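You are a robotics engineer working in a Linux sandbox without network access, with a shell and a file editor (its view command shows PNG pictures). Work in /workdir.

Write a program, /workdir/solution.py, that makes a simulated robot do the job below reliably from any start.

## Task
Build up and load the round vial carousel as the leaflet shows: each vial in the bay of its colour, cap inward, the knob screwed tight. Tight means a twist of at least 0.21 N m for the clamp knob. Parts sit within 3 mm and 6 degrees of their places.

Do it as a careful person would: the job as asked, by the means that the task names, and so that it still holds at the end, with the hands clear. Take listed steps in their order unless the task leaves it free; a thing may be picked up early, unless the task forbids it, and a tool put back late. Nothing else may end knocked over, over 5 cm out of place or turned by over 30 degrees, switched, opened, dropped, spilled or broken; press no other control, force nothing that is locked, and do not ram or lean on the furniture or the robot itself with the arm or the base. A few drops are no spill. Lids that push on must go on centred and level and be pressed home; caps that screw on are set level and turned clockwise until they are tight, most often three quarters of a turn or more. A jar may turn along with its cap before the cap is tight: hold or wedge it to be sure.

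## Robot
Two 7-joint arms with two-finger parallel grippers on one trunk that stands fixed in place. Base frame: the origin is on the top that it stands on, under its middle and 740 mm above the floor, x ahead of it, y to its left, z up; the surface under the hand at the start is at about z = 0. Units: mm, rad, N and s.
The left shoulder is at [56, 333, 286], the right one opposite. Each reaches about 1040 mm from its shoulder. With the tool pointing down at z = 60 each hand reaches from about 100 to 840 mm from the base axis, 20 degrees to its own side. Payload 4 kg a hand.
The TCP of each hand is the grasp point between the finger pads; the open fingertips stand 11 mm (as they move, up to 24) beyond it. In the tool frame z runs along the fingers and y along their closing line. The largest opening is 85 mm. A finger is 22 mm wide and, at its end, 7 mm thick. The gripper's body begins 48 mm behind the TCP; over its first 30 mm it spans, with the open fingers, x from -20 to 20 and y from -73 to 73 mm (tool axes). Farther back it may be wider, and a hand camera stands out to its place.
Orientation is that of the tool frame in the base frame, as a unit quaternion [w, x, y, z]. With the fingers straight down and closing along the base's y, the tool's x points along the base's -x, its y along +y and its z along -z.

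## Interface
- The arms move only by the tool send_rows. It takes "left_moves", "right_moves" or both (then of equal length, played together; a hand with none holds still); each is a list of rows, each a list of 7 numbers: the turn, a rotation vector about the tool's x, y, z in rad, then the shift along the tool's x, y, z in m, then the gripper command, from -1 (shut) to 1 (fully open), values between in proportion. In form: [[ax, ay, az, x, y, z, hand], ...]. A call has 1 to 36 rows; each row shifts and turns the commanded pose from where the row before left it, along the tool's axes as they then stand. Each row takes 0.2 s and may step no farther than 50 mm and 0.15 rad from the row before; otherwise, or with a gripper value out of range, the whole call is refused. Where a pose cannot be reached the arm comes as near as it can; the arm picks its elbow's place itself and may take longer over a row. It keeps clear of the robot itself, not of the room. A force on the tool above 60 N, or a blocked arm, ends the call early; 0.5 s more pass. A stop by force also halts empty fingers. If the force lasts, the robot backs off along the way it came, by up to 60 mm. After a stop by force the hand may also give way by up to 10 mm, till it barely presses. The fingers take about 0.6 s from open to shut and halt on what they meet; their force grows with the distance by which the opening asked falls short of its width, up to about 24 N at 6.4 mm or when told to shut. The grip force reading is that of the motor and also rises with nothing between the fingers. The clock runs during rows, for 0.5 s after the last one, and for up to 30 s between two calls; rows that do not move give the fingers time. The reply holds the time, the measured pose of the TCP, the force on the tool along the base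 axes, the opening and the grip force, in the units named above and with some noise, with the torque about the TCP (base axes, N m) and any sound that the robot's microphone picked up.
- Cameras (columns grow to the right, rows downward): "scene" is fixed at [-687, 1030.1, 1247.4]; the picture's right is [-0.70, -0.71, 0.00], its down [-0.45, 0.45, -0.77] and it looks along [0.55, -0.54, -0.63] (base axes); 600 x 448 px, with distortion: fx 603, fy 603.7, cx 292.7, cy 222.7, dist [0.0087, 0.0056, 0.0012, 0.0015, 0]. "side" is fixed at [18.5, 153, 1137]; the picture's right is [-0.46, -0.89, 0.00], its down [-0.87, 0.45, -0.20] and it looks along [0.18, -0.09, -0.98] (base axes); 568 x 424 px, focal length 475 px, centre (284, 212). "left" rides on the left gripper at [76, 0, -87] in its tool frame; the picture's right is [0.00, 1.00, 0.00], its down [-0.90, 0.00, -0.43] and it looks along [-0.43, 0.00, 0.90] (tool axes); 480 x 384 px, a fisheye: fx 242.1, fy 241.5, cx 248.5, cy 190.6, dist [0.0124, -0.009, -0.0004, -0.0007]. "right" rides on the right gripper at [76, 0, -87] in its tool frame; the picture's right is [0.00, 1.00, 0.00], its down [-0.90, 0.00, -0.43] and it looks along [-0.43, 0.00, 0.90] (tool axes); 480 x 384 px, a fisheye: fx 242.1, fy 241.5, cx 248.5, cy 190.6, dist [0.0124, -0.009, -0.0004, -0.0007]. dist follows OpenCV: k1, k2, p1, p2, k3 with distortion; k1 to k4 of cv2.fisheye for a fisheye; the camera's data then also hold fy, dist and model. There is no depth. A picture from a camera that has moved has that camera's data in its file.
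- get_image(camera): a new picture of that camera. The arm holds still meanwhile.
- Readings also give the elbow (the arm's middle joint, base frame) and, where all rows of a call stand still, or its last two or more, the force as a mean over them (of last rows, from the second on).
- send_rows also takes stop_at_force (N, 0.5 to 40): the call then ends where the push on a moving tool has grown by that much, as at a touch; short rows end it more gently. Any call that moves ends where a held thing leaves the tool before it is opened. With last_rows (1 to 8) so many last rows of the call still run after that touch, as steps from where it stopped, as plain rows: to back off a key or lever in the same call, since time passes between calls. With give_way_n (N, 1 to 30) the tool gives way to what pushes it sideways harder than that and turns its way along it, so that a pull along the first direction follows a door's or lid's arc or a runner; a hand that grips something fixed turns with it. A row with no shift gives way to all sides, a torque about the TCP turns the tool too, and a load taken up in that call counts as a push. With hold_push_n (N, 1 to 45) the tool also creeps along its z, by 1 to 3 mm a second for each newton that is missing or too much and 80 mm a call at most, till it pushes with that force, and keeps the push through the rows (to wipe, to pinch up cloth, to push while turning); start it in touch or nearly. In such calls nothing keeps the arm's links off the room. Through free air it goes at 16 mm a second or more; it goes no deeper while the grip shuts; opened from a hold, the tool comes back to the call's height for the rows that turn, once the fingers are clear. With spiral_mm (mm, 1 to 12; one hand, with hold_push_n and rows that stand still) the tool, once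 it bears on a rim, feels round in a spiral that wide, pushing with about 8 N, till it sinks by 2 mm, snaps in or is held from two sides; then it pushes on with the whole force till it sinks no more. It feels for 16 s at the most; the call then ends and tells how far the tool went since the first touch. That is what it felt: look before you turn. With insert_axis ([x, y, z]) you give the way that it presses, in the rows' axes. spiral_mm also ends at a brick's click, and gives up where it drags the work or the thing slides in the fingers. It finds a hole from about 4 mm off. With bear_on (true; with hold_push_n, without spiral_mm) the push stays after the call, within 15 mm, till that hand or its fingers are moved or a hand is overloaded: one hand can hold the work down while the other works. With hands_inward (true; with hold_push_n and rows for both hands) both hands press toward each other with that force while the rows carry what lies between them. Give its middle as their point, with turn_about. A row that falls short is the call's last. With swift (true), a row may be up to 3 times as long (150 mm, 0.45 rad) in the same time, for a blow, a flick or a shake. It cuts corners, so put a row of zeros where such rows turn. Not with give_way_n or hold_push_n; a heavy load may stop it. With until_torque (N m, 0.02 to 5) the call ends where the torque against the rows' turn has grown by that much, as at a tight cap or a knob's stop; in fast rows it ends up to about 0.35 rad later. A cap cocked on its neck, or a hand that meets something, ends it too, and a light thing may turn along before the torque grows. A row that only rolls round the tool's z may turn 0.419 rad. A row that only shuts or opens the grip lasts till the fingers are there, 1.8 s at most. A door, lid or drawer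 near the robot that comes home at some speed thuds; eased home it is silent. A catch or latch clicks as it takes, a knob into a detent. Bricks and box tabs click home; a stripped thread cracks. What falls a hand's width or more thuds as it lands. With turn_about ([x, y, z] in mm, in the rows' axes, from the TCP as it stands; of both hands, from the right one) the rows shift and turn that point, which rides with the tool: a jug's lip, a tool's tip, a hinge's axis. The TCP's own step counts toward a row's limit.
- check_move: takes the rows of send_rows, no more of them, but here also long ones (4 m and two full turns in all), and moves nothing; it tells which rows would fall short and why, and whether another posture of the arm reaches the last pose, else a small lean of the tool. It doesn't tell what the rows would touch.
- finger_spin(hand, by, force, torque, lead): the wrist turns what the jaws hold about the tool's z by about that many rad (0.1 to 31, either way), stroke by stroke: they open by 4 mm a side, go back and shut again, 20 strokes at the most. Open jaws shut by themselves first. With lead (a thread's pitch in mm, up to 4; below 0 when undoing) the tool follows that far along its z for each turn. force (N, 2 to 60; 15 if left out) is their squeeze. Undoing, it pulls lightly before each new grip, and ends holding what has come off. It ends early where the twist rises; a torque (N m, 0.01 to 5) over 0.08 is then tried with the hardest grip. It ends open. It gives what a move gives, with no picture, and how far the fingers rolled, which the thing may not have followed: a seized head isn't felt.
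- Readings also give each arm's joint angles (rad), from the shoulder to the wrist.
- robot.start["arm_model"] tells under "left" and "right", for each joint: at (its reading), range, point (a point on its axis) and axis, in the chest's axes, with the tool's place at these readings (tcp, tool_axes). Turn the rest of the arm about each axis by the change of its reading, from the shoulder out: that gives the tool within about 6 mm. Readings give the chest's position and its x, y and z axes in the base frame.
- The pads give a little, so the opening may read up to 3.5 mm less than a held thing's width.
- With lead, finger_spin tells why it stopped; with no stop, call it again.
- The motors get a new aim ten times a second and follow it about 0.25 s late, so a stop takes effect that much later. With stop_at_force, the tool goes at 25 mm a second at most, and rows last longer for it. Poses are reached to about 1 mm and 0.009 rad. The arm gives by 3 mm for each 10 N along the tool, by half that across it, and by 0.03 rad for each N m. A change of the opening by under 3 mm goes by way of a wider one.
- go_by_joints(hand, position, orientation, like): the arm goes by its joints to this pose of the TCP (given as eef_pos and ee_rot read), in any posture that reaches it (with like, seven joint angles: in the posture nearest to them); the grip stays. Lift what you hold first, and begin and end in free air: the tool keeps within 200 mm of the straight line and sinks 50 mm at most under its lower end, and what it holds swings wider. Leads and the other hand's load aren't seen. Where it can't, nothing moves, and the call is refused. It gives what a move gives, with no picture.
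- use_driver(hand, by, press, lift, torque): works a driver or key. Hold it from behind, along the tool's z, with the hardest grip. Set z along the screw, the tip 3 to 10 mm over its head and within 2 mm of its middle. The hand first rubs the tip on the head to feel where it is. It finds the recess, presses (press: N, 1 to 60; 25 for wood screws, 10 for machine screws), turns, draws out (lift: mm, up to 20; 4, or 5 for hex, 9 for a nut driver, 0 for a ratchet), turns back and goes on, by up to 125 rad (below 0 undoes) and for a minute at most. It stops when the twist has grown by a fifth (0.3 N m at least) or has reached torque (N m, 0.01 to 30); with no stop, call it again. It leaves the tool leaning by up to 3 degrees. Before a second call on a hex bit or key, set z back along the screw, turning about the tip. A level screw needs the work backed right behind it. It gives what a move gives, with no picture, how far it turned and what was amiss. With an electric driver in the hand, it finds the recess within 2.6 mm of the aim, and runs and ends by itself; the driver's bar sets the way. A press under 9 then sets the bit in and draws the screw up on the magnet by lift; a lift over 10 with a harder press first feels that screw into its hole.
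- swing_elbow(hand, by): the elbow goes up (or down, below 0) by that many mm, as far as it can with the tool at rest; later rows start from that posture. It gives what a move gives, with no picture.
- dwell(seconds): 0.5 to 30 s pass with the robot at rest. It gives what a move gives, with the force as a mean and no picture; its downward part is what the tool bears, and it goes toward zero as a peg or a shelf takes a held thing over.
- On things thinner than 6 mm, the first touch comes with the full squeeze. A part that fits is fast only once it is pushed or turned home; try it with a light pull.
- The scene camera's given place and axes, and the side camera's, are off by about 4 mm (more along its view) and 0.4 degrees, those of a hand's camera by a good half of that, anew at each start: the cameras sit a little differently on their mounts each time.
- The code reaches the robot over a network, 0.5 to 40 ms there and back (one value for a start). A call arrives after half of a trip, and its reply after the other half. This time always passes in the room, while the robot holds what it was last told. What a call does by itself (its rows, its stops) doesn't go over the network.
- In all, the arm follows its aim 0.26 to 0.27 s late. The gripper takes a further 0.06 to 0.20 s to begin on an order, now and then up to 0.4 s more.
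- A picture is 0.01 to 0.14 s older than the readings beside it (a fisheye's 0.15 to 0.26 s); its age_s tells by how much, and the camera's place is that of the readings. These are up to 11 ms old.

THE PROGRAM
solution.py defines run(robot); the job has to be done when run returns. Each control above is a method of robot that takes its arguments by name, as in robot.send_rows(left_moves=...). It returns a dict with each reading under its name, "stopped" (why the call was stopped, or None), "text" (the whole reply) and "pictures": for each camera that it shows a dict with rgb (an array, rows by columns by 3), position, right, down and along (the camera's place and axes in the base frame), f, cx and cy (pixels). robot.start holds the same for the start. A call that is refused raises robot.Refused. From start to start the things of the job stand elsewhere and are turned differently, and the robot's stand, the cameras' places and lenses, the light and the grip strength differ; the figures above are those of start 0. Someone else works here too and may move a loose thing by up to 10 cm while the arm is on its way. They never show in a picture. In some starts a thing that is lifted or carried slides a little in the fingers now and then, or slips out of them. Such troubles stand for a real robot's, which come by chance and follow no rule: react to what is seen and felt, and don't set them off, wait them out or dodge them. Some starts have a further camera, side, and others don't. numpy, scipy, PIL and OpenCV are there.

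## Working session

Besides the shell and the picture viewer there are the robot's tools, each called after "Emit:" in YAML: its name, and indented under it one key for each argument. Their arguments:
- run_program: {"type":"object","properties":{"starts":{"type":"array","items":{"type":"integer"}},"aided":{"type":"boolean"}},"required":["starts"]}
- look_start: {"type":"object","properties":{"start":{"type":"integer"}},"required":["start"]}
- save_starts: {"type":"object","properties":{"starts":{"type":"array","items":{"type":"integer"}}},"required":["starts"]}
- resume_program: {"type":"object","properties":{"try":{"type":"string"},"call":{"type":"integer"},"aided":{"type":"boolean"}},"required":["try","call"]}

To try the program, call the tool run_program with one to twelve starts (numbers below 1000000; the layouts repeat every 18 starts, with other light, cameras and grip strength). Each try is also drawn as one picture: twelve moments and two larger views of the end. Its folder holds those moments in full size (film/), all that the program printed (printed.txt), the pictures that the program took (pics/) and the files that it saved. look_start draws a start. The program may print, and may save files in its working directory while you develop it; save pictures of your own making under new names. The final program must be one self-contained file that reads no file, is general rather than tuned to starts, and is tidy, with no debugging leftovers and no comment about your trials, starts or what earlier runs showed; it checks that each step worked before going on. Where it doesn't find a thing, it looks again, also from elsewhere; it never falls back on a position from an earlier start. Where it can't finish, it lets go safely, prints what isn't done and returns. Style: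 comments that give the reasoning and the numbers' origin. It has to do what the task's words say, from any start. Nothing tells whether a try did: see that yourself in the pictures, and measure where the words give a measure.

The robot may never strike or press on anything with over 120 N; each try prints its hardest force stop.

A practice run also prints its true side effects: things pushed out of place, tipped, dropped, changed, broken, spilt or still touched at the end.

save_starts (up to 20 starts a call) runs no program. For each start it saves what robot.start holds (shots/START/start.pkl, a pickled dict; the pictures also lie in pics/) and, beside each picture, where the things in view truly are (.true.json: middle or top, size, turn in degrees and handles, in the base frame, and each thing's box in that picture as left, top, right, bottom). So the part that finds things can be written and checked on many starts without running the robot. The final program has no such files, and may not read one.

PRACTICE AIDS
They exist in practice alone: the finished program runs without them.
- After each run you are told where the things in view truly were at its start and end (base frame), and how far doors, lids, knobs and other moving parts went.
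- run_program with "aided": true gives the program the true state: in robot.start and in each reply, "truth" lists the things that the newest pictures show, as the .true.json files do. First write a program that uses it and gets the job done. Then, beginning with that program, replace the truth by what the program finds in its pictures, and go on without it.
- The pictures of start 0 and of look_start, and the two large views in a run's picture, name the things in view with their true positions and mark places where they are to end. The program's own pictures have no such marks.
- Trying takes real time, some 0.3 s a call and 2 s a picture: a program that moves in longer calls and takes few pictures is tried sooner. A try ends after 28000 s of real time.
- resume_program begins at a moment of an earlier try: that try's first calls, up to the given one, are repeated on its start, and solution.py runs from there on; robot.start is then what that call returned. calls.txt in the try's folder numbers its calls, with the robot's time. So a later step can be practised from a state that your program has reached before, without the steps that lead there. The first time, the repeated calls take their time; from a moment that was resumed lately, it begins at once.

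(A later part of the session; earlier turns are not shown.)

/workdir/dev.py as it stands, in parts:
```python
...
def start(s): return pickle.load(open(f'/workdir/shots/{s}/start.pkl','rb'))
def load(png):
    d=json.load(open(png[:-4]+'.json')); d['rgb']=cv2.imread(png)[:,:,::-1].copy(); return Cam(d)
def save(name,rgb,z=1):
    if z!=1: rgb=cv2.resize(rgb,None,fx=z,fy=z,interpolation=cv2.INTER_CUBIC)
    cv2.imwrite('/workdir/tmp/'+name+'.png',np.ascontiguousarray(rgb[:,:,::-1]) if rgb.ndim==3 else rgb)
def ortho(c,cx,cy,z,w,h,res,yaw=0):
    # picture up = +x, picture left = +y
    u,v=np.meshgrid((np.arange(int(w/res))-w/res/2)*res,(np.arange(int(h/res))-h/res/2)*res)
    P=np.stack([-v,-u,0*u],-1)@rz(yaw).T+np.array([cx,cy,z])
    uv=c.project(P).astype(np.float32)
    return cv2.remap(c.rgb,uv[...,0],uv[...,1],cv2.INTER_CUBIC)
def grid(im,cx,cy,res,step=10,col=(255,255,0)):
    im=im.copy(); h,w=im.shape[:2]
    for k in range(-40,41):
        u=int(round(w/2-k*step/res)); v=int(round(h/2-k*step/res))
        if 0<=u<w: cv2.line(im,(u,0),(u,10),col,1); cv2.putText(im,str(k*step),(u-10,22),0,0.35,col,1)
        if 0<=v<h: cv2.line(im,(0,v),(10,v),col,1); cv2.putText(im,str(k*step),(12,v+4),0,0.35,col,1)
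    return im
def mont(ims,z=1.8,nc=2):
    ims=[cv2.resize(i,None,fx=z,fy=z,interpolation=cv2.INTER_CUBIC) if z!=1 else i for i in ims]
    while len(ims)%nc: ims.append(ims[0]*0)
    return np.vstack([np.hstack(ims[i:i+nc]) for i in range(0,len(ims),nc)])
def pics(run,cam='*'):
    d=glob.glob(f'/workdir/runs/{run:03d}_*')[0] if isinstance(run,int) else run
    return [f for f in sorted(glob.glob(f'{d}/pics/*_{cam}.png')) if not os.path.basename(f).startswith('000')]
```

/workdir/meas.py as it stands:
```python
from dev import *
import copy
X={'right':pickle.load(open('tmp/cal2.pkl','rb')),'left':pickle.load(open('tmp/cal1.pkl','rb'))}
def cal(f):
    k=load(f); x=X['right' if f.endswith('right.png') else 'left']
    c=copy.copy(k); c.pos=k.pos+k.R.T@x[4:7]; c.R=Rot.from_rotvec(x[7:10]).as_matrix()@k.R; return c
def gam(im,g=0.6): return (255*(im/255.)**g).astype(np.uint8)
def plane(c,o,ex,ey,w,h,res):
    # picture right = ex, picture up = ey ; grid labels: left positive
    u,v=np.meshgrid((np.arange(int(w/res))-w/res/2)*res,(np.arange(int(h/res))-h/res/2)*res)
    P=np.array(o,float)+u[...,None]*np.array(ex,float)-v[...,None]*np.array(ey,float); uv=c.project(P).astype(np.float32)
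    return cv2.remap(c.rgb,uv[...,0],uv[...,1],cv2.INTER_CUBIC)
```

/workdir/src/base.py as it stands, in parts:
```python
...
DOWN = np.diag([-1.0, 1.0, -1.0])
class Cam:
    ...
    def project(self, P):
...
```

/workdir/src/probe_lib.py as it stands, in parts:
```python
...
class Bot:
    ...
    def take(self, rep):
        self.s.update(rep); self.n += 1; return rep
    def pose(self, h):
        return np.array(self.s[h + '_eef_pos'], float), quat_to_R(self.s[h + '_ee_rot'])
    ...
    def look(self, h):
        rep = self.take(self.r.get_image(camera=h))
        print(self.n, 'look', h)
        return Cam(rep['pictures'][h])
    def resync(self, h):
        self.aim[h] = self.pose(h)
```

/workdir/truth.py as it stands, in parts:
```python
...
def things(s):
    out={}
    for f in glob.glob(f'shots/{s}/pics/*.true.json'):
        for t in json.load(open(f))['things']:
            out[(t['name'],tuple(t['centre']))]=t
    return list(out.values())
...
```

View /workdir/tmp/m.png

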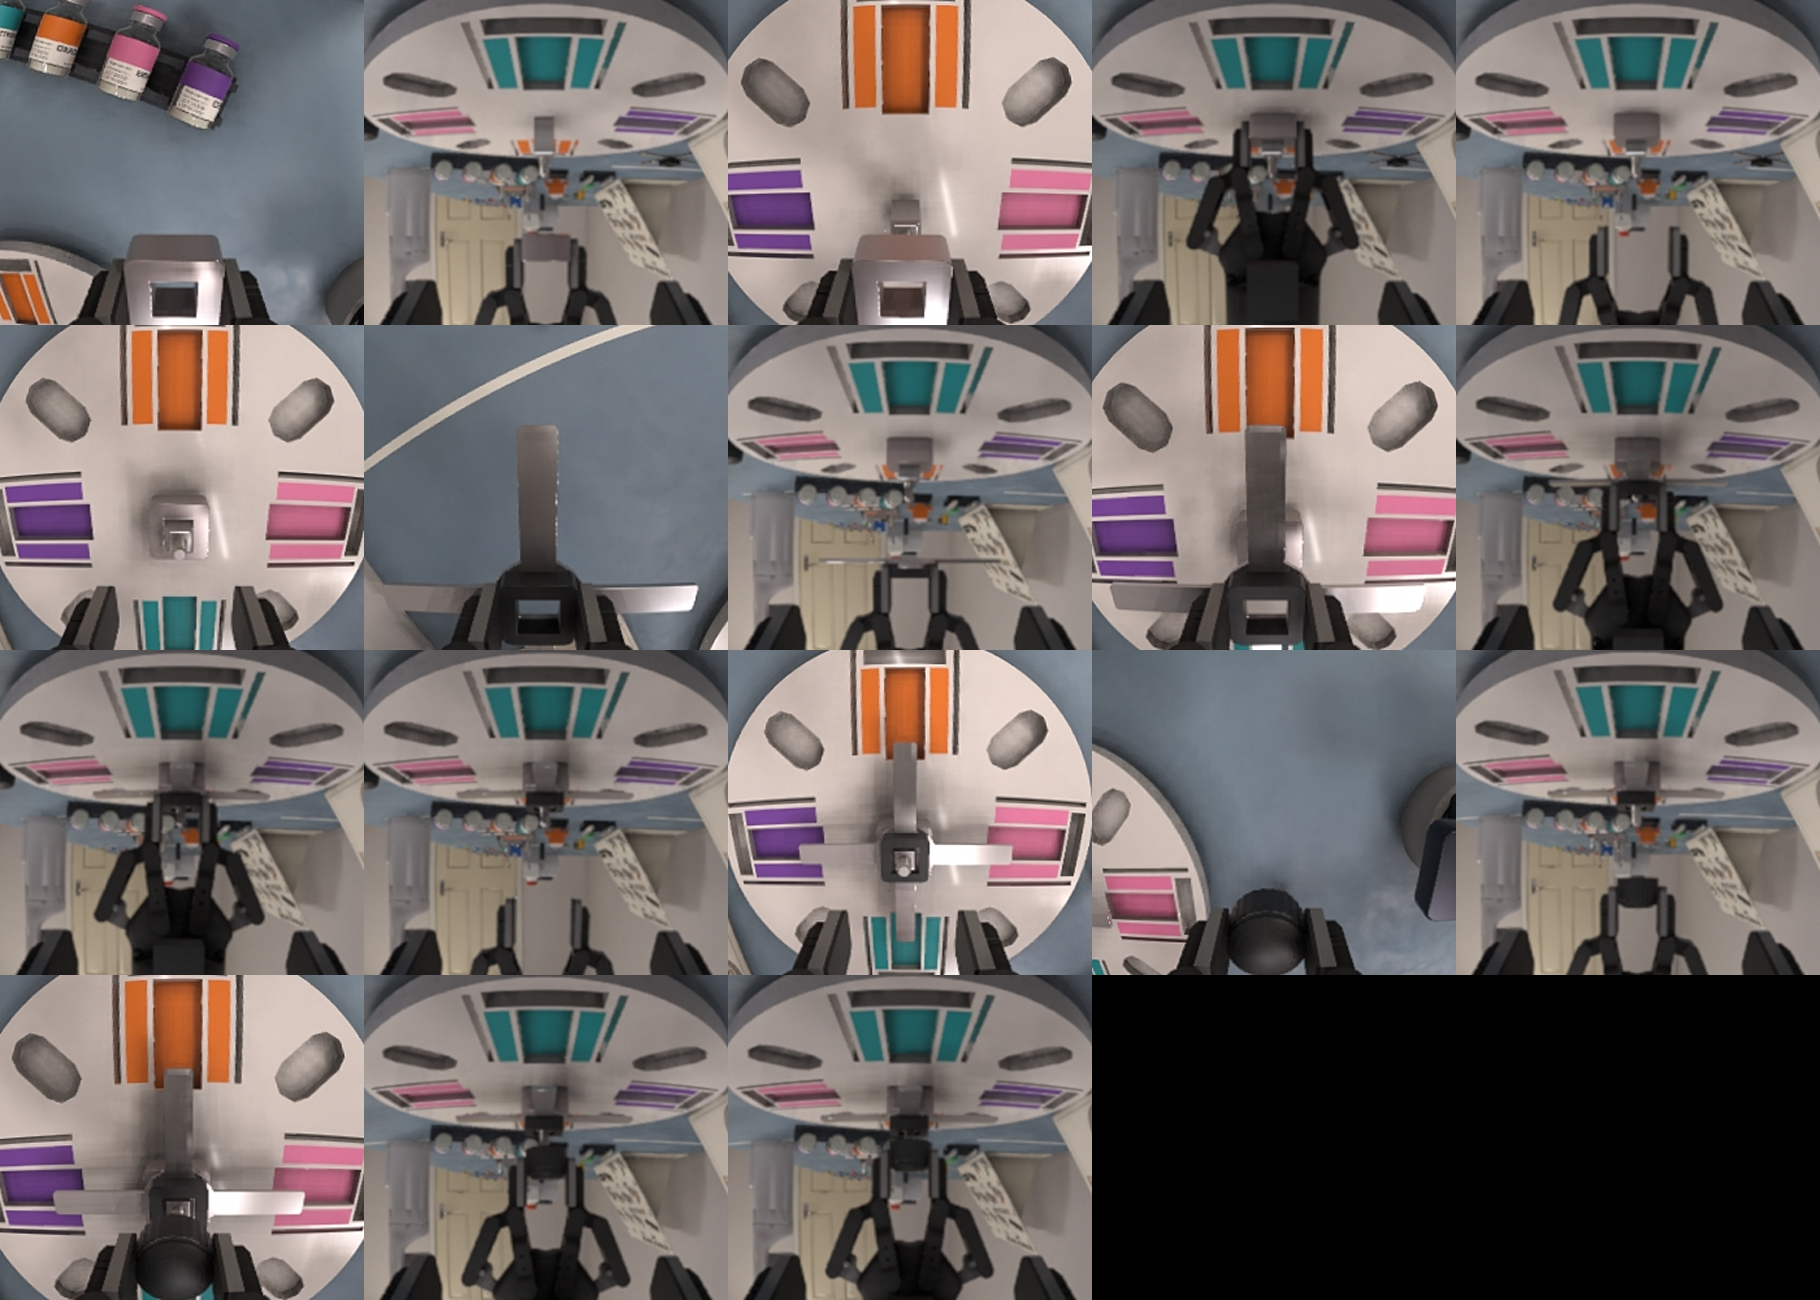

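```bash
cd /workdir && cat > src/p11.py <<'EOF'
def say(b, h, rep, tag):
    extra = [l for l in rep['text'].split('\n') if not l.startswith(('left_', 'right_', 'time', 'chest', 'left joints', 'right joints'))]
    p, R = b.pose(h)
    LOG.append(f"{b.n} {tag} {np.round(p, 1)} {np.round(Rot.from_matrix(R @ DOWN.T).as_rotvec(), 3)} F {rep[h + '_ft_force']} T {rep[h + '_wrist_torque']} w {rep[h + '_width']} t {rep['time']} {extra} {rep['stopped']}")
LOG = []
def run(robot):
    b = Bot(robot); h = 'right'; b.grip[h] = -1
    for i in range(3):
        rep = b.take(robot.finger_spin(hand=h, by=25, force=20, torque=0.35, lead=1.25)); say(b, h, rep, 'spin'); b.resync(h)
        b.look('left')
    print([k for k in rep])
    print('\n'.join(LOG))
EOF
cat src/base.py src/probe_lib.py src/k0.py src/p11.py > solution.py
```

```text
(no output)
```

Emit:
resume_program:
  try: "011_start0"
  call: 64
  aided: true

```text
start 0: the program ran to its end; ended at 330 s after 6 calls; force stops 0; side effects: none; picture: runs/012_start0/film.png
truly, at the start (base frame, mm): bay fin middle [232.0, 361.0, 22.0], turned -91.0 degrees; bay fin middle [266.0, 360.0, 22.0], turned -91.0 degrees; bay fin middle [300.0, 360.0, 22.0], turned -91.0 degrees; bay fin middle [334.0, 360.0, 22.0], turned -91.0 degrees; bay fin middle [368.0, 359.0, 22.0], turned -91.0 degrees; bay fin middle [402.0, 359.0, 22.0], turned -91.0 degrees; bay fin middle [436.0, 358.0, 22.0], turned -91.0 degrees; bay fin middle [470.0, 358.0, 22.0], turned -91.0 degrees; end stop middle [159.0, 86.0, 17.0], turned 151.0 degrees; end stop middle [330.0, 270.0, 17.0], turned 22.0 degrees; end stop middle [583.0, 383.0, 17.0], turned 68.0 degrees; end stop middle [144.0, 258.0, 17.0], turned 120.0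 degrees; orange cap vial middle [272.0, -244.0, 27.0], turned 156.0 degrees; purple cap vial middle [179.0, -202.0, 27.0], turned -24.0 degrees; teal cap vial middle [318.0, -264.0, 27.0], turned 156.0 degrees; pink cap vial middle [225.0, -222.0, 27.0], turned -24.0 degrees
truly, at the end (base frame, mm): bay fin middle [232.0, 361.0, 22.0], turned -91.0 degrees; bay fin middle [266.0, 360.0, 22.0], turned -91.0 degrees; bay fin middle [300.0, 360.0, 22.0], turned -91.0 degrees; bay fin middle [334.0, 360.0, 22.0], turned -91.0 degrees; bay fin middle [368.0, 359.0, 22.0], turned -91.0 degrees; bay fin middle [402.0, 359.0, 22.0], turned -91.0 degrees; bay fin middle [436.0, 358.0, 22.0], turned -91.0 degrees; bay fin middle [470.0, 358.0, 22.0], turned -91.0 degrees; end stop middle [159.0, 86.0, 17.0], turned 151.0 degrees; end stop middle [330.0, 270.0, 17.0], turned 22.0 degrees; end stop middle [583.0, 383.0, 17.0], turned 68.0 degrees; end stop middle [144.0, 258.0, 17.0], turned 120.0 degrees; orange cap vial middle [272.0, -244.0, 27.0], turned 156.0 degrees; purple cap vial middle [179.0, -202.0, 27.0], turned -24.0 degrees; teal cap vial middle [318.0, -264.0, 27.0], turned 156.0 degrees; pink cap vial middle [225.0, -222.0, 27.0], turned -24.0 degrees
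2 look left
4 look left
6 look left
['stopped', 'text', 'time', 'left_eef_pos', 'left_ee_rot', 'left_ft_force', 'left_mean force', 'left_wrist_torque', 'left_width', 'left_grip_force', 'left_joint angles', 'left_elbow', 'right_eef_pos', 'right_ee_rot', 'right_ft_force', 'right_mean force', 'right_wrist_torque', 'right_width', 'right_grip_force', 'right_joint angles', 'right_elbow', 'chest position', 'chest axes', 'fingers rolled', 'strokes', 'truth', 'pictures']
1 spin [352.9  63.5 100.2] [ 0.002 -0.01   0.516] F [0.4, -0.4, -0.5] T [0.0, 0.03, 0.0] w 47.1 t 208.8 ['fingers rolled: 13.614', 'strokes: 5'] None
3 spin [352.6  63.6  97.7] [-0.012 -0.014  0.518] F [-0.1, 0.4, 0.0] T [0.0, 0.02, -0.02] w 47.1 t 268.7 ['fingers rolled: 12.566', 'strokes: 5'] None
5 spin [353.4  64.2  96.3] [-0.008  0.     0.514] F [0.2, 0.2, 0.0] T [0.02, 0.0, 0.03] w 47.1 t 330.0 ['fingers rolled: 12.566', 'strokes: 5'] None
```

```bash
cd /workdir && tail -3 runs/012*/calls.txt
```

```text
68 268.7 s get_image
69 330.0 s finger_spin
70 330.0 s get_image
```

Emit:
resume_program:
  try: "012_start0"
  call: 70
  aided: true

```text
start 0: the program ran to its end; ended at 525 s after 6 calls; force stops 0; side effects: none; picture: runs/013_start0/film.png
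truly, at the start (base frame, mm): bay fin middle [232.0, 361.0, 22.0], turned -91.0 degrees; bay fin middle [266.0, 360.0, 22.0], turned -91.0 degrees; bay fin middle [300.0, 360.0, 22.0], turned -91.0 degrees; bay fin middle [334.0, 360.0, 22.0], turned -91.0 degrees; bay fin middle [368.0, 359.0, 22.0], turned -91.0 degrees; bay fin middle [402.0, 359.0, 22.0], turned -91.0 degrees; bay fin middle [436.0, 358.0, 22.0], turned -91.0 degrees; bay fin middle [470.0, 358.0, 22.0], turned -91.0 degrees; end stop middle [159.0, 86.0, 17.0], turned 151.0 degrees; end stop middle [330.0, 270.0, 17.0], turned 22.0 degrees; end stop middle [583.0, 383.0, 17.0], turned 68.0 degrees; end stop middle [144.0, 258.0, 17.0], turned 120.0 degrees; orange cap vial middle [272.0, -244.0, 27.0], turned 156.0 degrees; purple cap vial middle [179.0, -202.0, 27.0], turned -24.0 degrees; teal cap vial middle [318.0, -264.0, 27.0], turned 156.0 degrees; pink cap vial middle [225.0, -222.0, 27.0], turned -24.0 degrees
truly, at the end (base frame, mm): bay fin middle [232.0, 361.0, 22.0], turned -91.0 degrees; bay fin middle [266.0, 360.0, 22.0], turned -91.0 degrees; bay fin middle [300.0, 360.0, 22.0], turned -91.0 degrees; bay fin middle [334.0, 360.0, 22.0], turned -91.0 degrees; bay fin middle [368.0, 359.0, 22.0], turned -91.0 degrees; bay fin middle [402.0, 359.0, 22.0], turned -91.0 degrees; bay fin middle [436.0, 358.0, 22.0], turned -91.0 degrees; bay fin middle [470.0, 358.0, 22.0], turned -91.0 degrees; end stop middle [159.0, 86.0, 17.0], turned 151.0 degrees; end stop middle [330.0, 270.0, 17.0], turned 22.0 degrees; end stop middle [583.0, 383.0, 17.0], turned 68.0 degrees; end stop middle [144.0, 258.0, 17.0], turned 120.0 degrees; orange cap vial middle [272.0, -244.0, 27.0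], turned 156.0 degrees; purple cap vial middle [179.0, -202.0, 27.0], turned -24.0 degrees; teal cap vial middle [318.0, -264.0, 27.0], turned 156.0 degrees; pink cap vial middle [225.0, -222.0, 27.0], turned -24.0 degrees
2 look left
4 look left
6 look left
['stopped', 'text', 'time', 'left_eef_pos', 'left_ee_rot', 'left_ft_force', 'left_mean force', 'left_wrist_torque', 'left_width', 'left_grip_force', 'left_joint angles', 'left_elbow', 'right_eef_pos', 'right_ee_rot', 'right_ft_force', 'right_mean force', 'right_wrist_torque', 'right_width', 'right_grip_force', 'right_joint angles', 'right_elbow', 'chest position', 'chest axes', 'fingers rolled', 'strokes', 'truth', 'pictures']
1 spin [351.1  62.3  96.5] [-0.002  0.004  0.52 ] F [-0.2, 0.4, 0.5] T [0.0, -0.02, -0.01] w 46.5 t 400.9 ['fingers rolled: 12.584', 'strokes: 7'] None
3 spin [350.   61.6  94.2] [0.    0.004 0.52 ] F [0.0, -0.1, 0.2] T [-0.02, 0.0, -0.03] w 47.2 t 463.2 ['fingers rolled: 12.566', 'strokes: 5'] None
5 spin [353.1  62.6  93.1] [-0.009 -0.009 -2.838] F [-0.3, 0.2, 0.1] T [0.01, -0.02, 0.0] w 48.5 t 524.8 ['fingers rolled: 6.301', 'strokes: 7', 'stopped: the twist at the wrist rose to the torque asked for'] the twist at the wrist rose to the torque asked for
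```

```bash
cd /workdir; python3 -c "
from meas import *
P=pics(13,'left')[-8:]
print(P)
r=0.15
ims=[grid(gam(plane(cal(f),[352,62.4,70],[1,0,0],[0,0,1],66,80,r)),0,0,r,5) for f in P]
save('m',mont(ims,1,4))
"
```

```text
['/workdir/runs/013_start0/pics/094_left.png', '/workdir/runs/013_start0/pics/097_left.png', '/workdir/runs/013_start0/pics/100_left.png', '/workdir/runs/013_start0/pics/103_left.png']
```

View /workdir/tmp/m.png

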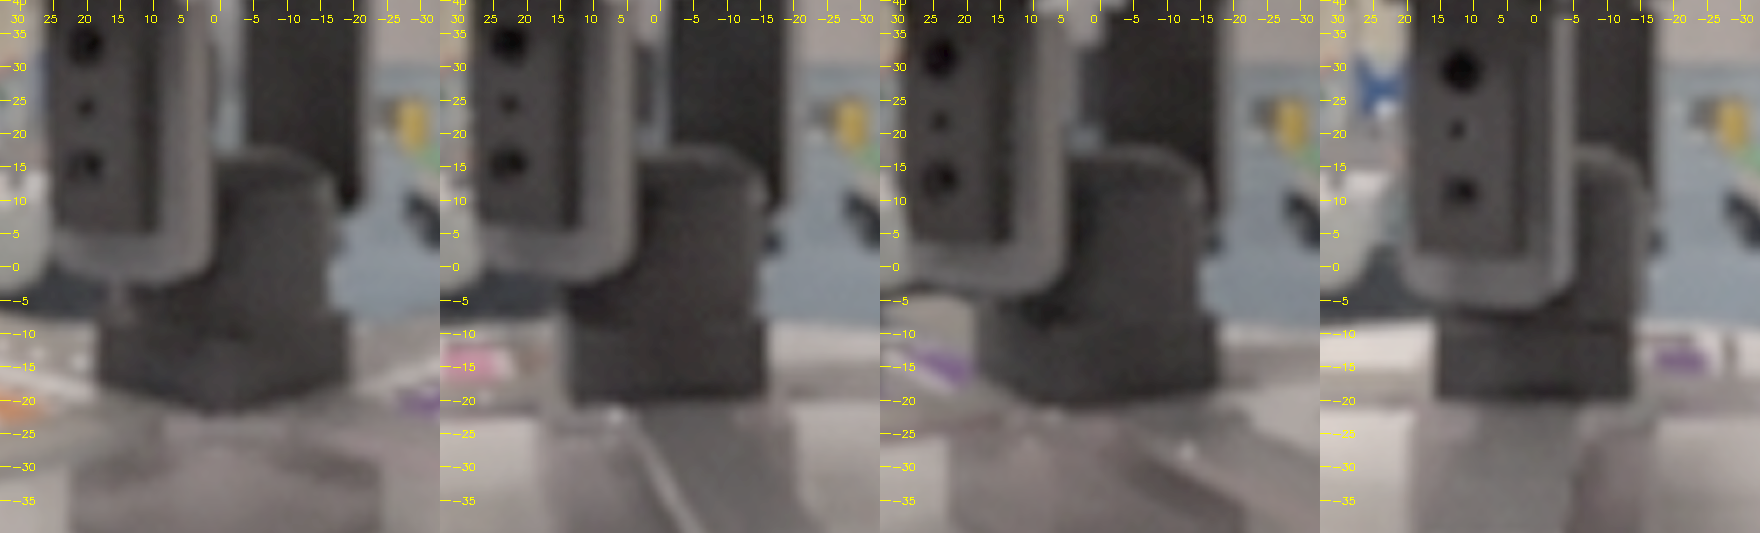

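```bash
cd /workdir && python3 -c "
from meas import *
P=pics(12,'left')[-3:]+pics(13,'left')[-3:]
print(P)
save('m',mont([load(f).rgb[0:250,60:430] for f in P],1.6,3))
"; ls -la --time-style=full-iso runs/013*/pics runs/012*/pics | grep png | cut -c30-
```

```text
['/workdir/runs/012_start0/pics/086_left.png', '/workdir/runs/012_start0/pics/089_left.png', '/workdir/runs/012_start0/pics/092_left.png', '/workdir/runs/013_start0/pics/097_left.png', '/workdir/runs/013_start0/pics/100_left.png', '/workdir/runs/013_start0/pics/103_left.png']
47 1970-01-01 00:00:00.000000000 +0000 083_left.png
57 1970-01-01 00:00:00.000000000 +0000 086_left.png
35 1970-01-01 00:00:00.000000000 +0000 089_left.png
09 1970-01-01 00:00:00.000000000 +0000 092_left.png
87 1970-01-01 00:00:00.000000000 +0000 094_left.png
88 1970-01-01 00:00:00.000000000 +0000 097_left.png
38 1970-01-01 00:00:00.000000000 +0000 100_left.png
53 1970-01-01 00:00:00.000000000 +0000 103_left.png
```

View /workdir/tmp/m.png

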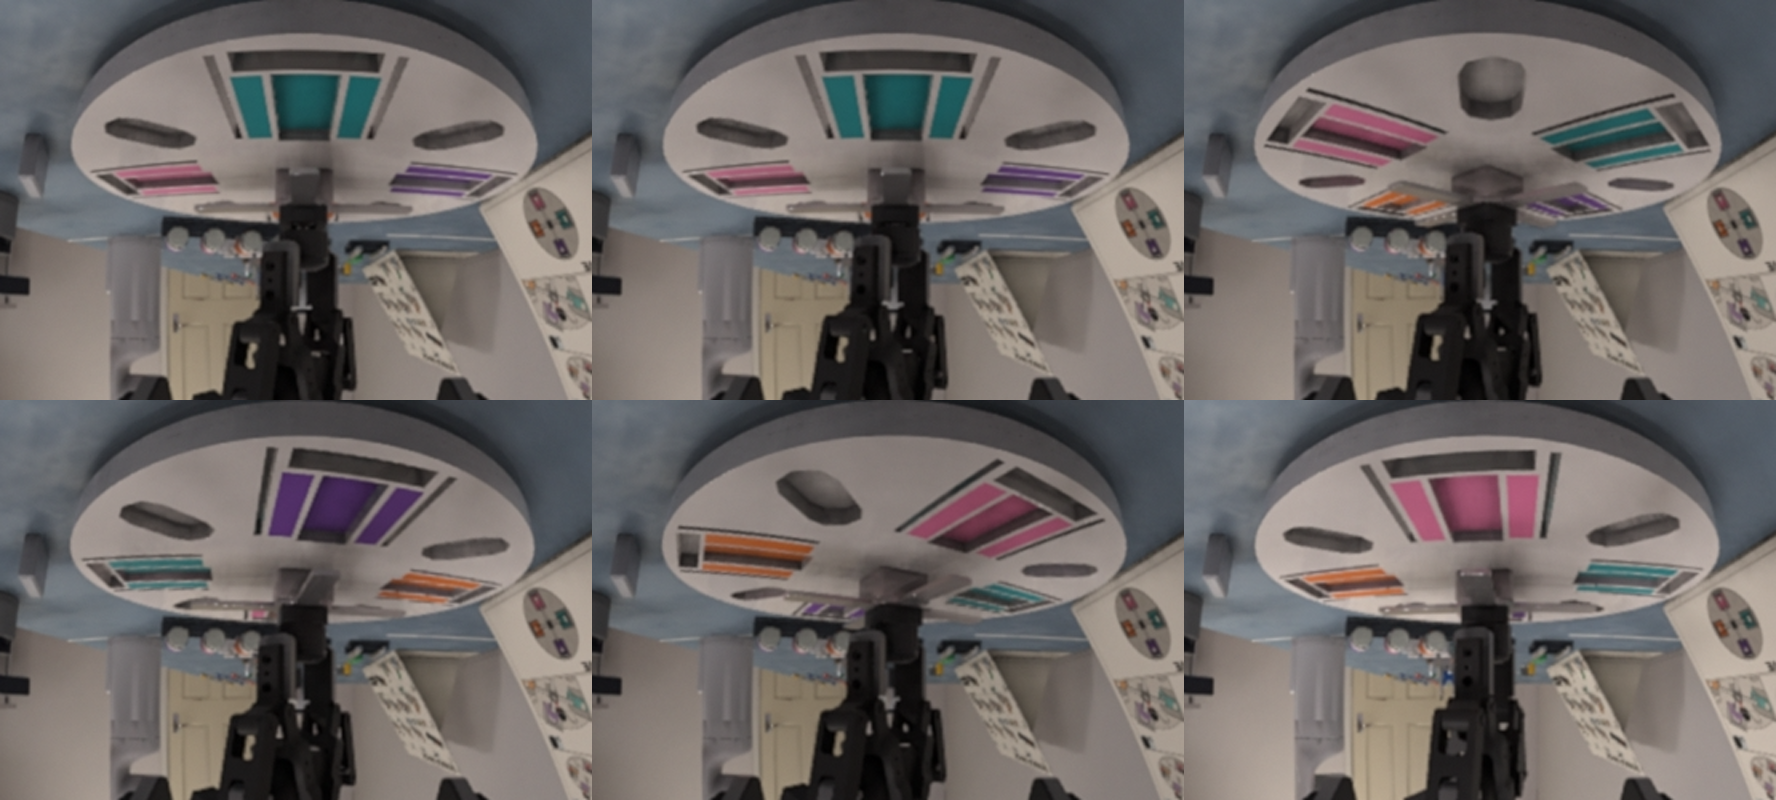

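```bash
cd /workdir && python3 -c "
from meas import *
m=start(0)['arm_model']
for h in m:
    print(h,[ (j['range']) for j in m[h]['joints']] if 'joints' in m[h] else m[h])
K=[cal(f) for f in pics(10)]
L=[cal(f) for f in pics(6,'left')]
r=0.16
ims=[grid(ortho(K[4],353.43-75,63.04+75,31,72,72,r,math.radians(135)),0,0,r,5),grid(ortho(K[5],353.43-75,63.04-75,31,72,72,r,math.radians(225)),0,0,r,5),grid(ortho(K[5],353.43+75,63.04-75,31,72,72,r,math.radians(315)),0,0,r,5)]
ims+=[grid(gam(ortho(K[6],571,-204.7,1.5,180,180,r*2.5,math.radians(-25.5))),0,0,r*2.5,10)]
a=mont(ims,1,4)
r=0.33333
b=np.hstack([grid(gam(ortho(L[4],351,359.3,z,300,120,r,math.radians(89.28))),0,0,r,10) for z in (39,12)])
c=np.hstack([grid(gam(ortho(K[8],248.5,-233,z,300,120,r,math.radians(66))),0,0,r,10) for z in (20,4)])
save('m',np.vstack([a,b,c]))
"
```

```text
left {'at': [-0.93602, 0.57282, -1.54339, 1.59907, 0.57369, 1.53065, 2.51327], 'range': [[-3.05433, 3.05433], [-2.19911, 2.19911], [-3.05433, 3.05433], [0.03491, 2.53073], [-3.05433, 3.05433], [-2.04204, 2.04204], [-3.05433, 3.05433]], 'point': [[60.0, 330.0, -128.3], [55.7, 333.2, 0.0], [118.2, 428.8, 176.8], [182.8, 516.2, 357.1], [348.4, 389.6, 352.5], [434.0, 327.3, 348.4], [434.1, 327.1, 180.9]], 'axis': [[0.0, 0.0, -1.0], [-0.8052, 0.593, 0.0], [0.3215, 0.4365, 0.8403], [0.476, 0.6927, -0.5419], [0.8092, -0.5863, -0.0386], [0.5867, 0.8098, 0.0005], [0.0015, -0.0005, -1.0]], 'slides': [False, False, False, False, False, False, False], 'tcp': [434.4, 327.0, 38.9], 'tool_axes': [[-1.0, -0.0013, -0.0015], [-0.0013, 1.0, -0.0005], [0.0015, -0.0005, -1.0]]}
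right {'at': [0.74613, 0.36076, -0.05341, 1.51931, 0.01972, 1.26187, 2.33996], 'range': [[-3.05433, 3.05433], [-2.19911, 2.19911], [-3.05433, 3.05433], [0.03491, 2.53073], [-3.05433, 3.05433], [-2.04204, 2.04204], [-3.05433, 3.05433]], 'point': [[60.0, -330.0, -128.3], [63.6, -333.9, 0.0], [122.5, -288.2, 196.9], [172.5, -233.3, 393.8], [306.0, -86.2, 330.6], [376.1, -13.5, 298.4], [376.0, -13.4, 131.0]], 'axis': [[0.0, 0.0, 1.0], [-0.6787, 0.7344, 0.0], [-0.2593, -0.2396, -0.9356], [-0.7144, 0.6995, 0.0188], [-0.6624, -0.6848, 0.3039], [-0.7188, 0.6953, 0.0], [-0.0001, -0.0001, 1.0]], 'slides': [False, False, False, False, False, False, False], 'tcp': [376.0, -13.4, -11.1], 'tool_axes': [[-1.0, -0.0004, -0.0001], [-0.0004, 1.0, 0.0001], [0.0001, 0.0001, -1.0]]}
```

View /workdir/tmp/m.png

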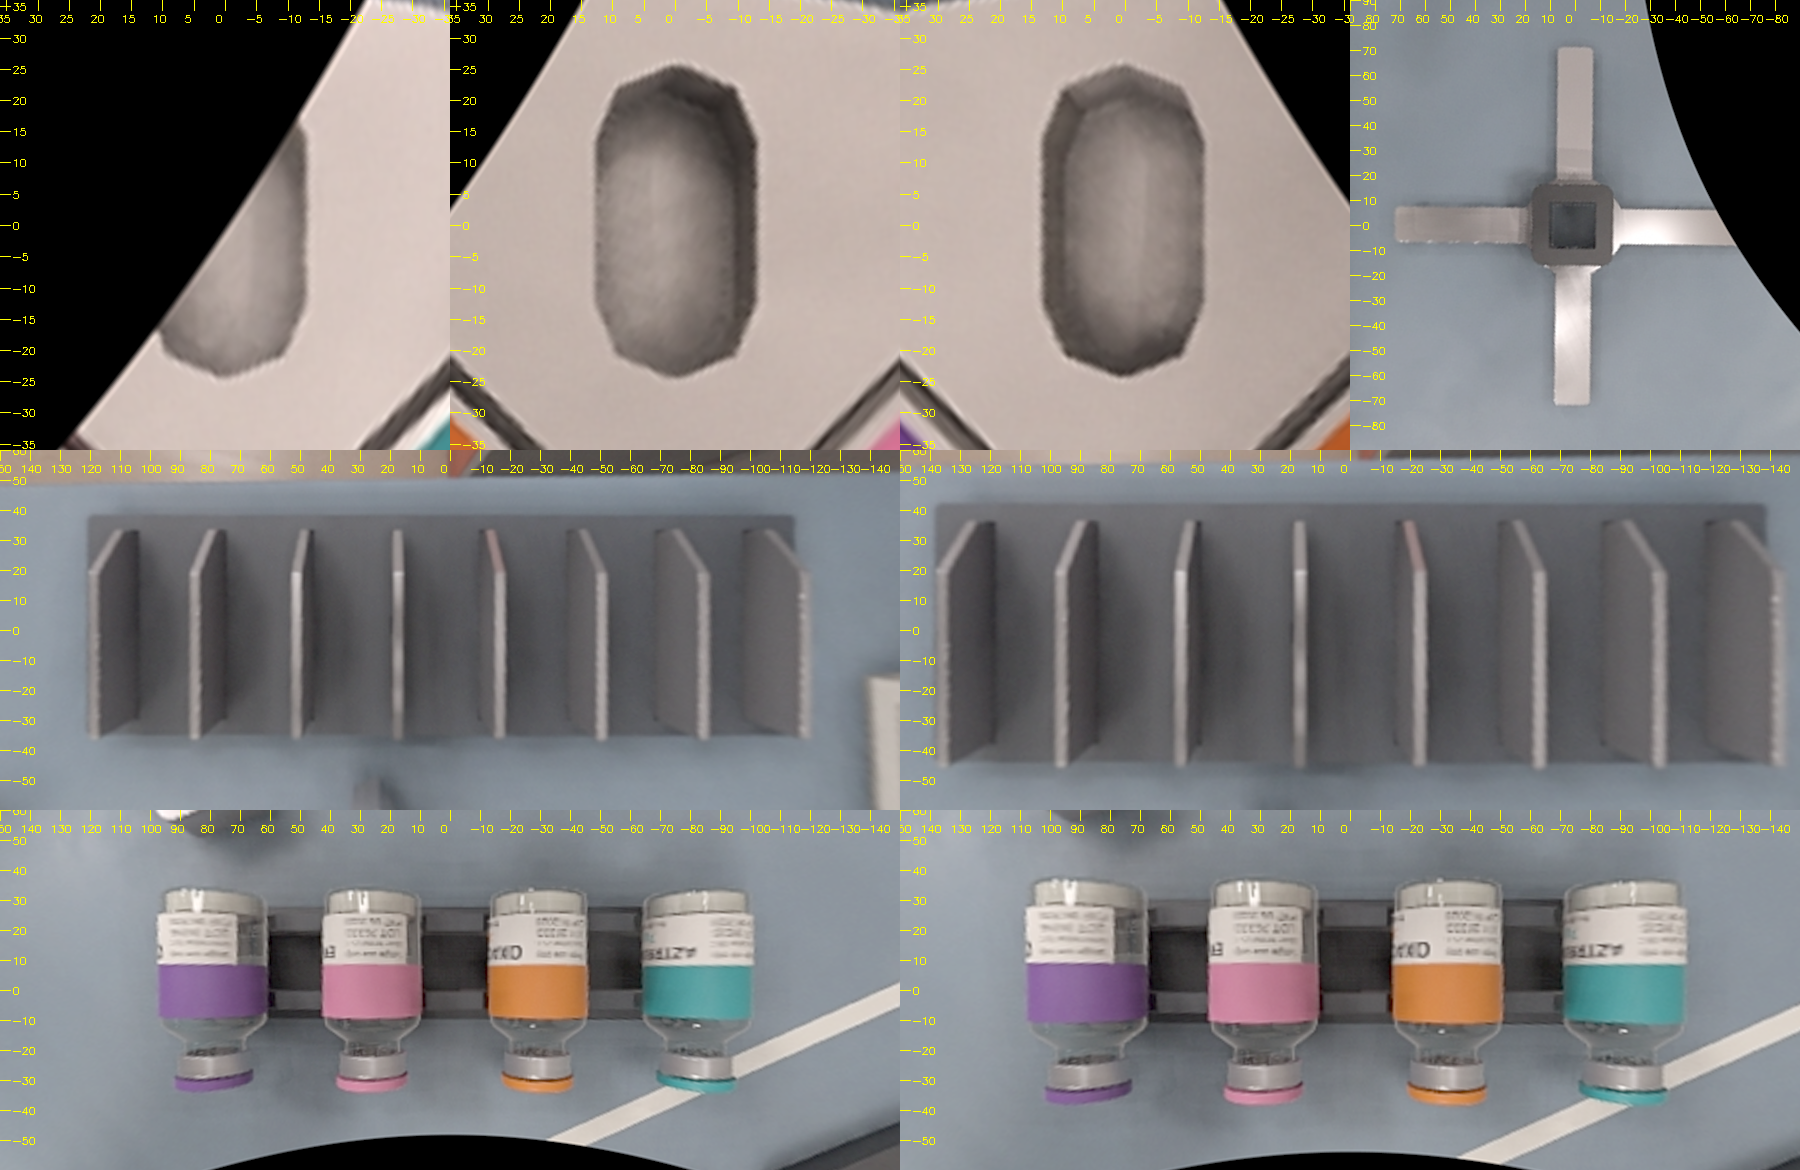

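```bash
mkdir -p /workdir/prog && cd /workdir && cat > prog/a_geometry.py <<'EOF'
"""Build up and load the round vial carousel, in the leaflet's order.

Eight fins, four end stops, four vials, the collar, the spider and the knob go onto the disc.
Everything is found with the hand cameras, which are first calibrated on the disc's markings.
Each move is checked against a model of the table top before it is made, each part is felt
into its seat, and each result is looked at before the next step.

Lengths are in mm, angles in rad, and poses are 4 x 4 matrices in the base frame. The sizes of
the kit, the gripper and the furniture were measured in calibrated pictures and by touch.
"""
import math
from itertools import product

import cv2
import numpy as np
from scipy.optimize import least_squares, linear_sum_assignment
from scipy.spatial.transform import Rotation

PI = math.pi


class Trouble(Exception):
    """A step did not work out; whoever catches this looks again and tries another way."""


# ---------------------------------------------------------------------------------------------
# Poses and solids
# ---------------------------------------------------------------------------------------------

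def shift(x=0.0, y=0.0, z=0.0):
    pose = np.eye(4)
    pose[:3, 3] = x, y, z
    return pose


def turn(axis, angle):
    """The turn about "x", "y" or "z"; an array of angles gives an array of poses."""
    i, j = {"x": (1, 2), "y": (2, 0), "z": (0, 1)}[axis]
    pose = np.zeros(np.shape(angle) + (4, 4)) + np.eye(4)
    pose[..., i, i] = pose[..., j, j] = np.cos(angle)
    pose[..., j, i] = np.sin(angle)
    pose[..., i, j] = -np.sin(angle)
    return pose


def flat(x, y, yaw=0.0, z=0.0):
    return shift(x, y, z) @ turn("z", yaw)


def twist(vector):
    """The pose made of a shift (first three numbers) and a rotation vector (last three)."""
    pose = shift(*vector[:3])
    pose[:3, :3] = Rotation.from_rotvec(vector[3:]).as_matrix()
    return pose


def untwist(pose):
    return np.r_[pose[:3, 3], Rotation.from_matrix(pose[:3, :3]).as_rotvec()]


def inverse(pose):
    return np.linalg.inv(pose)


def carry(pose, points):
    """Points given in the pose's own frame, in the frame that the pose is given in."""
    return points @ np.swapaxes(pose[..., :3, :3], -1, -2) + pose[..., None, :3, 3]


def yaw_of(pose):
    return math.atan2(pose[1, 0], pose[0, 0])


def wrap(angle):
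    return (angle + PI) % (2 * PI) - PI


def length(vectors):
    return np.linalg.norm(vectors, axis=-1)


def apart(a, b):
    """The distance between two poses as seen from above."""
    return float(length(a[:2, 3] - b[:2, 3]))


def box(x, y, z, rounding=0.0, frame=np.eye(4)):
    """A solid between the given (low, high) bounds. Rounding its upright edges by half its
    width makes it a cylinder."""
    low, high = np.array([x, y, z], float).T
    return frame @ shift(*(low + high) / 2), (high - low) / 2, rounding


def cylinder(radius, z, frame=np.eye(4)):
    return box((-radius, radius), (-radius, radius), z, radius, frame)


def moved(pose, solids):
    return [(pose @ frame, half, rounding) for frame, half, rounding in solids]


def distance_to(solids, points):
    """The signed distance from each point to the nearest of the solids."""
    frames, halves, roundings = (np.array(column) for column in zip(*solids))
    local = np.abs(carry(inverse(frames), points.reshape(-1, 3))) - halves[:, None]
    plan = local[..., :2] + roundings[:, None, None]
    side = length(np.maximum(plan, 0)) + np.minimum(plan.max(-1), 0) - roundings[:, None]
    both = np.stack([side, local[..., 2]], -1)
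    signed = length(np.maximum(both, 0)) + np.minimum(both.max(-1), 0)
    return signed.min(0).reshape(points.shape[:-1])


def hidden(solids, points, eye, margin):
    """Which points the solids, grown by a margin, hide from the eye (rounding is ignored)."""
    if not solids or not len(points):
        return np.zeros(len(points), bool)
    frames, halves, _ = (np.array(column) for column in zip(*solids))
    back = inverse(frames)
    start, end = carry(back, eye[None]), carry(back, points)
    halves = halves[:, None] + margin
    way = np.where(np.abs(end - start) < 1e-9, 1e-9, end - start)
    one, two = (-halves - start) / way, (halves - start) / way
    enter, leave = np.minimum(one, two).max(-1), np.maximum(one, two).min(-1)
    # What is met only in the last few mm is what the point itself rests on or in.
    return ((enter < leave) & (leave > 0) & (enter < 1 - 4 / length(way))).any(0)


EOF
cat > prog/b_robot.py <<'EOF'
# ---------------------------------------------------------------------------------------------
# The robot's shape
# ---------------------------------------------------------------------------------------------

DOWN = np.diag([-1.0, 1.0, -1.0, 1.0])    # fingers down, closing along y, camera towards -x
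CAMERA_AT = np.array([76.0, 0.0, -87.0])  # the hand camera's place in the tool frame

# From robot.start["arm_model"]: the shoulder's place, the links' lengths (the last one from the
# wrist to the TCP), the two small sideways steps in the links, and the joints' ranges, here less
# a reserve of 0.05 rad or more. The right arm mirrors the left, and some joints count backwards.
SHOULDER = (60.0, 330.0, 285.8)
UPPER_ARM, FOREARM, HAND = 420.7, 314.4, 309.3
SHOULDER_STEP, ELBOW_STEP = 11.8, -12.8
JOINT_RANGE = np.array([2.9, 2.1, 2.9, 2.48, 2.9, 1.95, 2.95])
MIRROR = {"left": 1.0, "right": -1.0}
JOINT_SIGN = {"left": np.array([-1, 1, 1, 1, 1, 1, 1]), "right": np.array([1, 1, -1, 1, -1, 1, -1])}

# The mast between the arms: its foot, its bracket and its pole.
MAST = [cylinder(47, (0, 95)), box((-112, 76), (-29, 29), (92, 114)), cylinder(20, (95, 1200))]


def shoulder_of(side):
    return np.array(SHOULDER) * (1, MIRROR[side], 1)


def column_of(side):
    """The arm's upright base, with the joint on top of it."""
    foot = shift(*shoulder_of(side)[:2])
    return [cylinder(48, (0, 200), foot), cylinder(62, (200, 340), foot)]


def forward(side, joints):
    """The elbow's and the wrist's places and the tool's pose, for one posture or many."""
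    q = np.moveaxis(np.asarray(joints, float) * JOINT_SIGN[side], -1, 0)
    link = shift(*shoulder_of(side)) @ turn("z", q[0]) @ turn("y", q[1])
    link = link @ shift(y=SHOULDER_STEP * MIRROR[side]) @ turn("z", q[2])
    elbow = link @ shift(0, ELBOW_STEP * MIRROR[side], UPPER_ARM)
    wrist = elbow @ turn("y", q[3]) @ shift(z=FOREARM)
    tool = wrist @ turn("z", q[4]) @ turn("y", q[5]) @ turn("z", q[6] - PI) @ shift(z=HAND)
    return elbow[..., :3, 3], wrist[..., :3, 3], tool


def posture(side, tool):
    """The joint angles that reach the tool's pose with the elbow straight up, or None.

    With the elbow up the whole arm stays over the line from its base to its wrist, where there
    is no furniture. The links' small steps are taken up by solving again for what was missed.
    """
    aim = tool[:3, 3] - HAND * tool[:3, 2] - shoulder_of(side)
    way = aim.copy()
    for _ in range(3):
        bend = (way @ way - UPPER_ARM ** 2 - FOREARM ** 2) / (2 * UPPER_ARM * FOREARM)
        if abs(bend) > 0.95:  # keep off the stretched arm, where small moves need large ones
            return None
        elbow = math.acos(bend)
        lean = (math.atan2(length(way[:2]), way[2])
                - math.atan2(FOREARM * math.sin(elbow), UPPER_ARM + FOREARM * bend))
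        heading = math.atan2(way[1], way[0])
        rest = (turn("z", heading) @ turn("y", lean + elbow)).T @ tool
        swing, tilt = math.atan2(rest[1, 2], rest[0, 2]), math.acos(min(1.0, rest[2, 2]))
        if abs(swing) > PI / 2:
            swing, tilt = wrap(swing + PI), -tilt
        rest = (turn("z", swing) @ turn("y", tilt)).T @ rest
        joints = np.array([heading, lean, 0, elbow, swing, tilt, wrap(yaw_of(rest) + PI)])
        joints *= JOINT_SIGN[side]
        way += aim + shoulder_of(side) - forward(side, joints)[1]
    return joints if (np.abs(joints) < JOINT_RANGE).all() else None


def fingertip(width):
    """How far the fingertips stand beyond the TCP: they swing on 57 mm links, 24 mm beyond it
    when shut and 11 mm when open."""
    return math.sqrt(57.15 ** 2 - (width / 2 - 5.7) ** 2) - 32.85


def hand_balls(width):
    """The gripper as balls (x, y, z, radius) in the tool frame. The fingers are true to size,
    since they work close to things; the rest has 3 to 8 mm to spare."""
    y, tip = width / 2, fingertip(width)
    link = 54 + width / 8
    half = [(x, y + 3.5, tip - 3, 3.3) for x in (-8, 0, 8)]
    half += [(x, y + 6.2, tip - up, 6.2) for x in (-5, 5) for up in (12, 22, 32)]
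    half += [(0, y + 13, tip - 46, 15), (0, (y + 13 + link) / 2, tip / 2 - 56, 20),
             (0, link, -67, 18), (0, link, -67 - width / 4, 18), (0, 18, -74, 28),
             (58, 30, -162, 33)]
    middle = [(0, 0, z, 44) for z in (-120, -155, -190, -225, -260)]
    middle += [(-43, 0, -93, 24), (-43, 0, -113, 24), (82, 0, -98, 27), (52, 0, -117, 15)]
    return np.array(half + [(x, -y, z, r) for x, y, z, r in half] + middle, float)


def hand_solids(width):
    """What the hand hides from its own camera, in the tool frame."""
    y, tip = width / 2, fingertip(width)
    solids = [box((-20, 20), (-75, 75), (-100, -46))]
    for sign in (1, -1):
        solids += [box((-11, 11), sorted((sign * y, sign * (y + 13))), (tip - 42, tip)),
                   box((-17, 17), sorted((sign * y, sign * (y + 45))), (-50, tip - 40))]
    return solids


def arm_balls(side, joints):
    """The middles of the balls that cover the upper arm and the forearm."""
    elbow, wrist, _ = forward(side, joints)
    base = shoulder_of(side)
    return np.stack([base + (elbow - base) * s for s in (0.3, 0.48, 0.65, 0.83, 1)]
                    + [elbow + (wrist - elbow) * s for s in (0.25, 0.5, 0.75, 1)], -2)


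ARM_RADIUS = 66.0  # the links are 46 to 55 mm in radius; the rest is a reserve for the elbow's drift


EOF
cat > t_ik.py <<'EOF'
exec(open('prog/a_geometry.py').read()+open('prog/b_robot.py').read())
import time,pickle
st=pickle.load(open('shots/0/start.pkl','rb'))
for h in ('left','right'): print(np.round(forward(h,st[h+'_joint angles'])[2][:3,3],1), st[h+'_eef_pos'])
rng=np.random.default_rng(0); errs=[]; t=time.time(); n=0
for i in range(1000):
    h=('left','right')[i%2]
    T=flat(rng.uniform(0,650),rng.uniform(-400,600),rng.uniform(-3,3),rng.uniform(20,250))@turn('y',rng.uniform(-.7,.7))@DOWN
    q=posture(h,T)
    if q is not None: errs.append(np.abs(forward(h,q)[2]-T).max())
print(len(errs),max(errs),time.time()-t)
print(posture('left',flat(253,95.4,0,110)@DOWN))
EOF
python3 t_ik.py
python3 -c "
from dev import *
for s in range(0,18,2):
  for nm in ('right','scene'):
    c=Cam(start(s)['pictures'][nm])
    from truth import things
    f=[t for t in things(s) if t['name']=='bay fin']; y=np.mean([t['centre'][1] for t in f])-299
    out=[]
    for p in ((442,y),(352,y+90),(262,y),(352,y-90),(400,y-55),(420,y-190)):
        uv=c.project(np.array([*p,31.])).astype(int)
        try: px=c.rgb[uv[1]-1:uv[1]+2,uv[0]-1:uv[0]+2].reshape(-1,3).mean(0)+8; out.append('%5.2f %5.2f %3d'%(np.log(px[0]/px[1]),np.log(px[2]/px[1]),px[1]))
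        except Exception: out.append('-')
    print(s,nm[0],' | '.join(out))
" 2>/dev/null
```

```text
[434.5 327.1 325. ] [434.3, 327.1, 324.8]
[376.5 -13.2 275.1] [375.9, -13.0, 274.5]
584 6.81334142882406e-07 0.3115365505218506
[0.87908835 0.32589745 0.         2.24783408 0.         0.56786113
 2.2625043 ]
0 r  0.47  0.67  64 | -0.71  0.01 132 |  0.58  0.23 122 |  0.66 -0.77 111 |  0.08 -0.04 198 | -0.07  0.07 123
0 s  0.08 -0.03 160 |  0.08 -0.02 162 |  0.59  0.20  92 |  0.62 -0.72 102 |  0.08 -0.05 184 | -0.08  0.07 109
2 r  0.40  0.57 104 | -0.71  0.03 167 |  0.56  0.23 139 |  0.63 -0.64 113 |  0.08 -0.02 233 | -0.07  0.10 135
2 s  0.21  0.22 133 | -0.94 -0.01 126 |  0.39  0.08 128 |  0.70 -0.91  89 |  0.08 -0.07 180 | -0.07  0.04 101
4 r  0.46  0.65  61 | -0.77 -0.00 139 |  0.55  0.20 112 |  0.64 -0.84 102 |  0.06 -0.06 177 | -0.09  0.06 114
4 s  0.19  0.23  97 | -0.84  0.02 106 |  0.14  0.00 166 |  0.08 -0.04 145 |  0.06  0.01 175 |  0.01  0.00 142
6 r  0.45  0.49  66 | -0.67 -0.06 138 |  0.61  0.16 119 |  0.70 -0.87 111 |  0.12 -0.10 201 | -0.02  0.01 123
6 s  0.43  0.57  47 | -0.94 -0.01 103 |  0.57  0.18  82 |  0.72 -1.02  83 |  0.09 -0.07 163 | -0.06  0.06  98
8 r  0.47  0.60  72 | -0.72 -0.02 151 |  0.60  0.19 123 |  0.70 -0.85 116 |  0.10 -0.08 204 | -0.05  0.03 127
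8 s  0.08  0.08 118 | -0.96  0.02  98 |  0.19  0.04 116 |  0.65 -0.86  79 |  0.03 -0.04 154 | -0.13  0.09  92
10 r  0.40  0.65  82 | -0.76  0.03 165 |  0.54  0.24 120 |  0.62 -0.75 111 |  0.04 -0.02 220 | -0.11  0.08 131
10 s  0.34  0.54  67 | -1.06  0.02 128 |  0.05  0.02 175 |  0.03  0.00 191 |  0.05 -0.03 179 |  0.02  0.00 195
12 r  0.15  0.05 145 | - |  0.17  0.02 179 |  0.41 -0.27 128 |  0.09 -0.07 195 | -0.04  0.05 127
12 s  0.13 -0.01 145 |  0.09 -0.06 149 |  0.26 -0.00 117 |  0.14 -0.08 114 |  0.11 -0.07 172 | -0.06  0.06 102
14 r  0.50  0.63  60 | -0.77 -0.01 130 |  0.62  0.21 107 |  0.68 -0.79 102 |  0.10 -0.06 173 | -0.04  0.05 112
14 s  0.09 -0.04 138 |  0.10 -0.04 134 |  0.43  0.11 104 |  0.66 -0.72  65 |  0.10 -0.07 126 |  0.02  0.02  83
16 r  0.48  0.68  68 | -0.76  0.02 152 |  0.59  0.24 131 |  0.67 -0.78 118 |  0.09 -0.02 196 | -0.06  0.09 129
16 s  0.07 -0.03 182 |  0.07 -0.03 182 |  0.42  0.12 113 |  0.69 -0.85  96 |  0.09 -0.04 178 | -0.07  0.09 116
```

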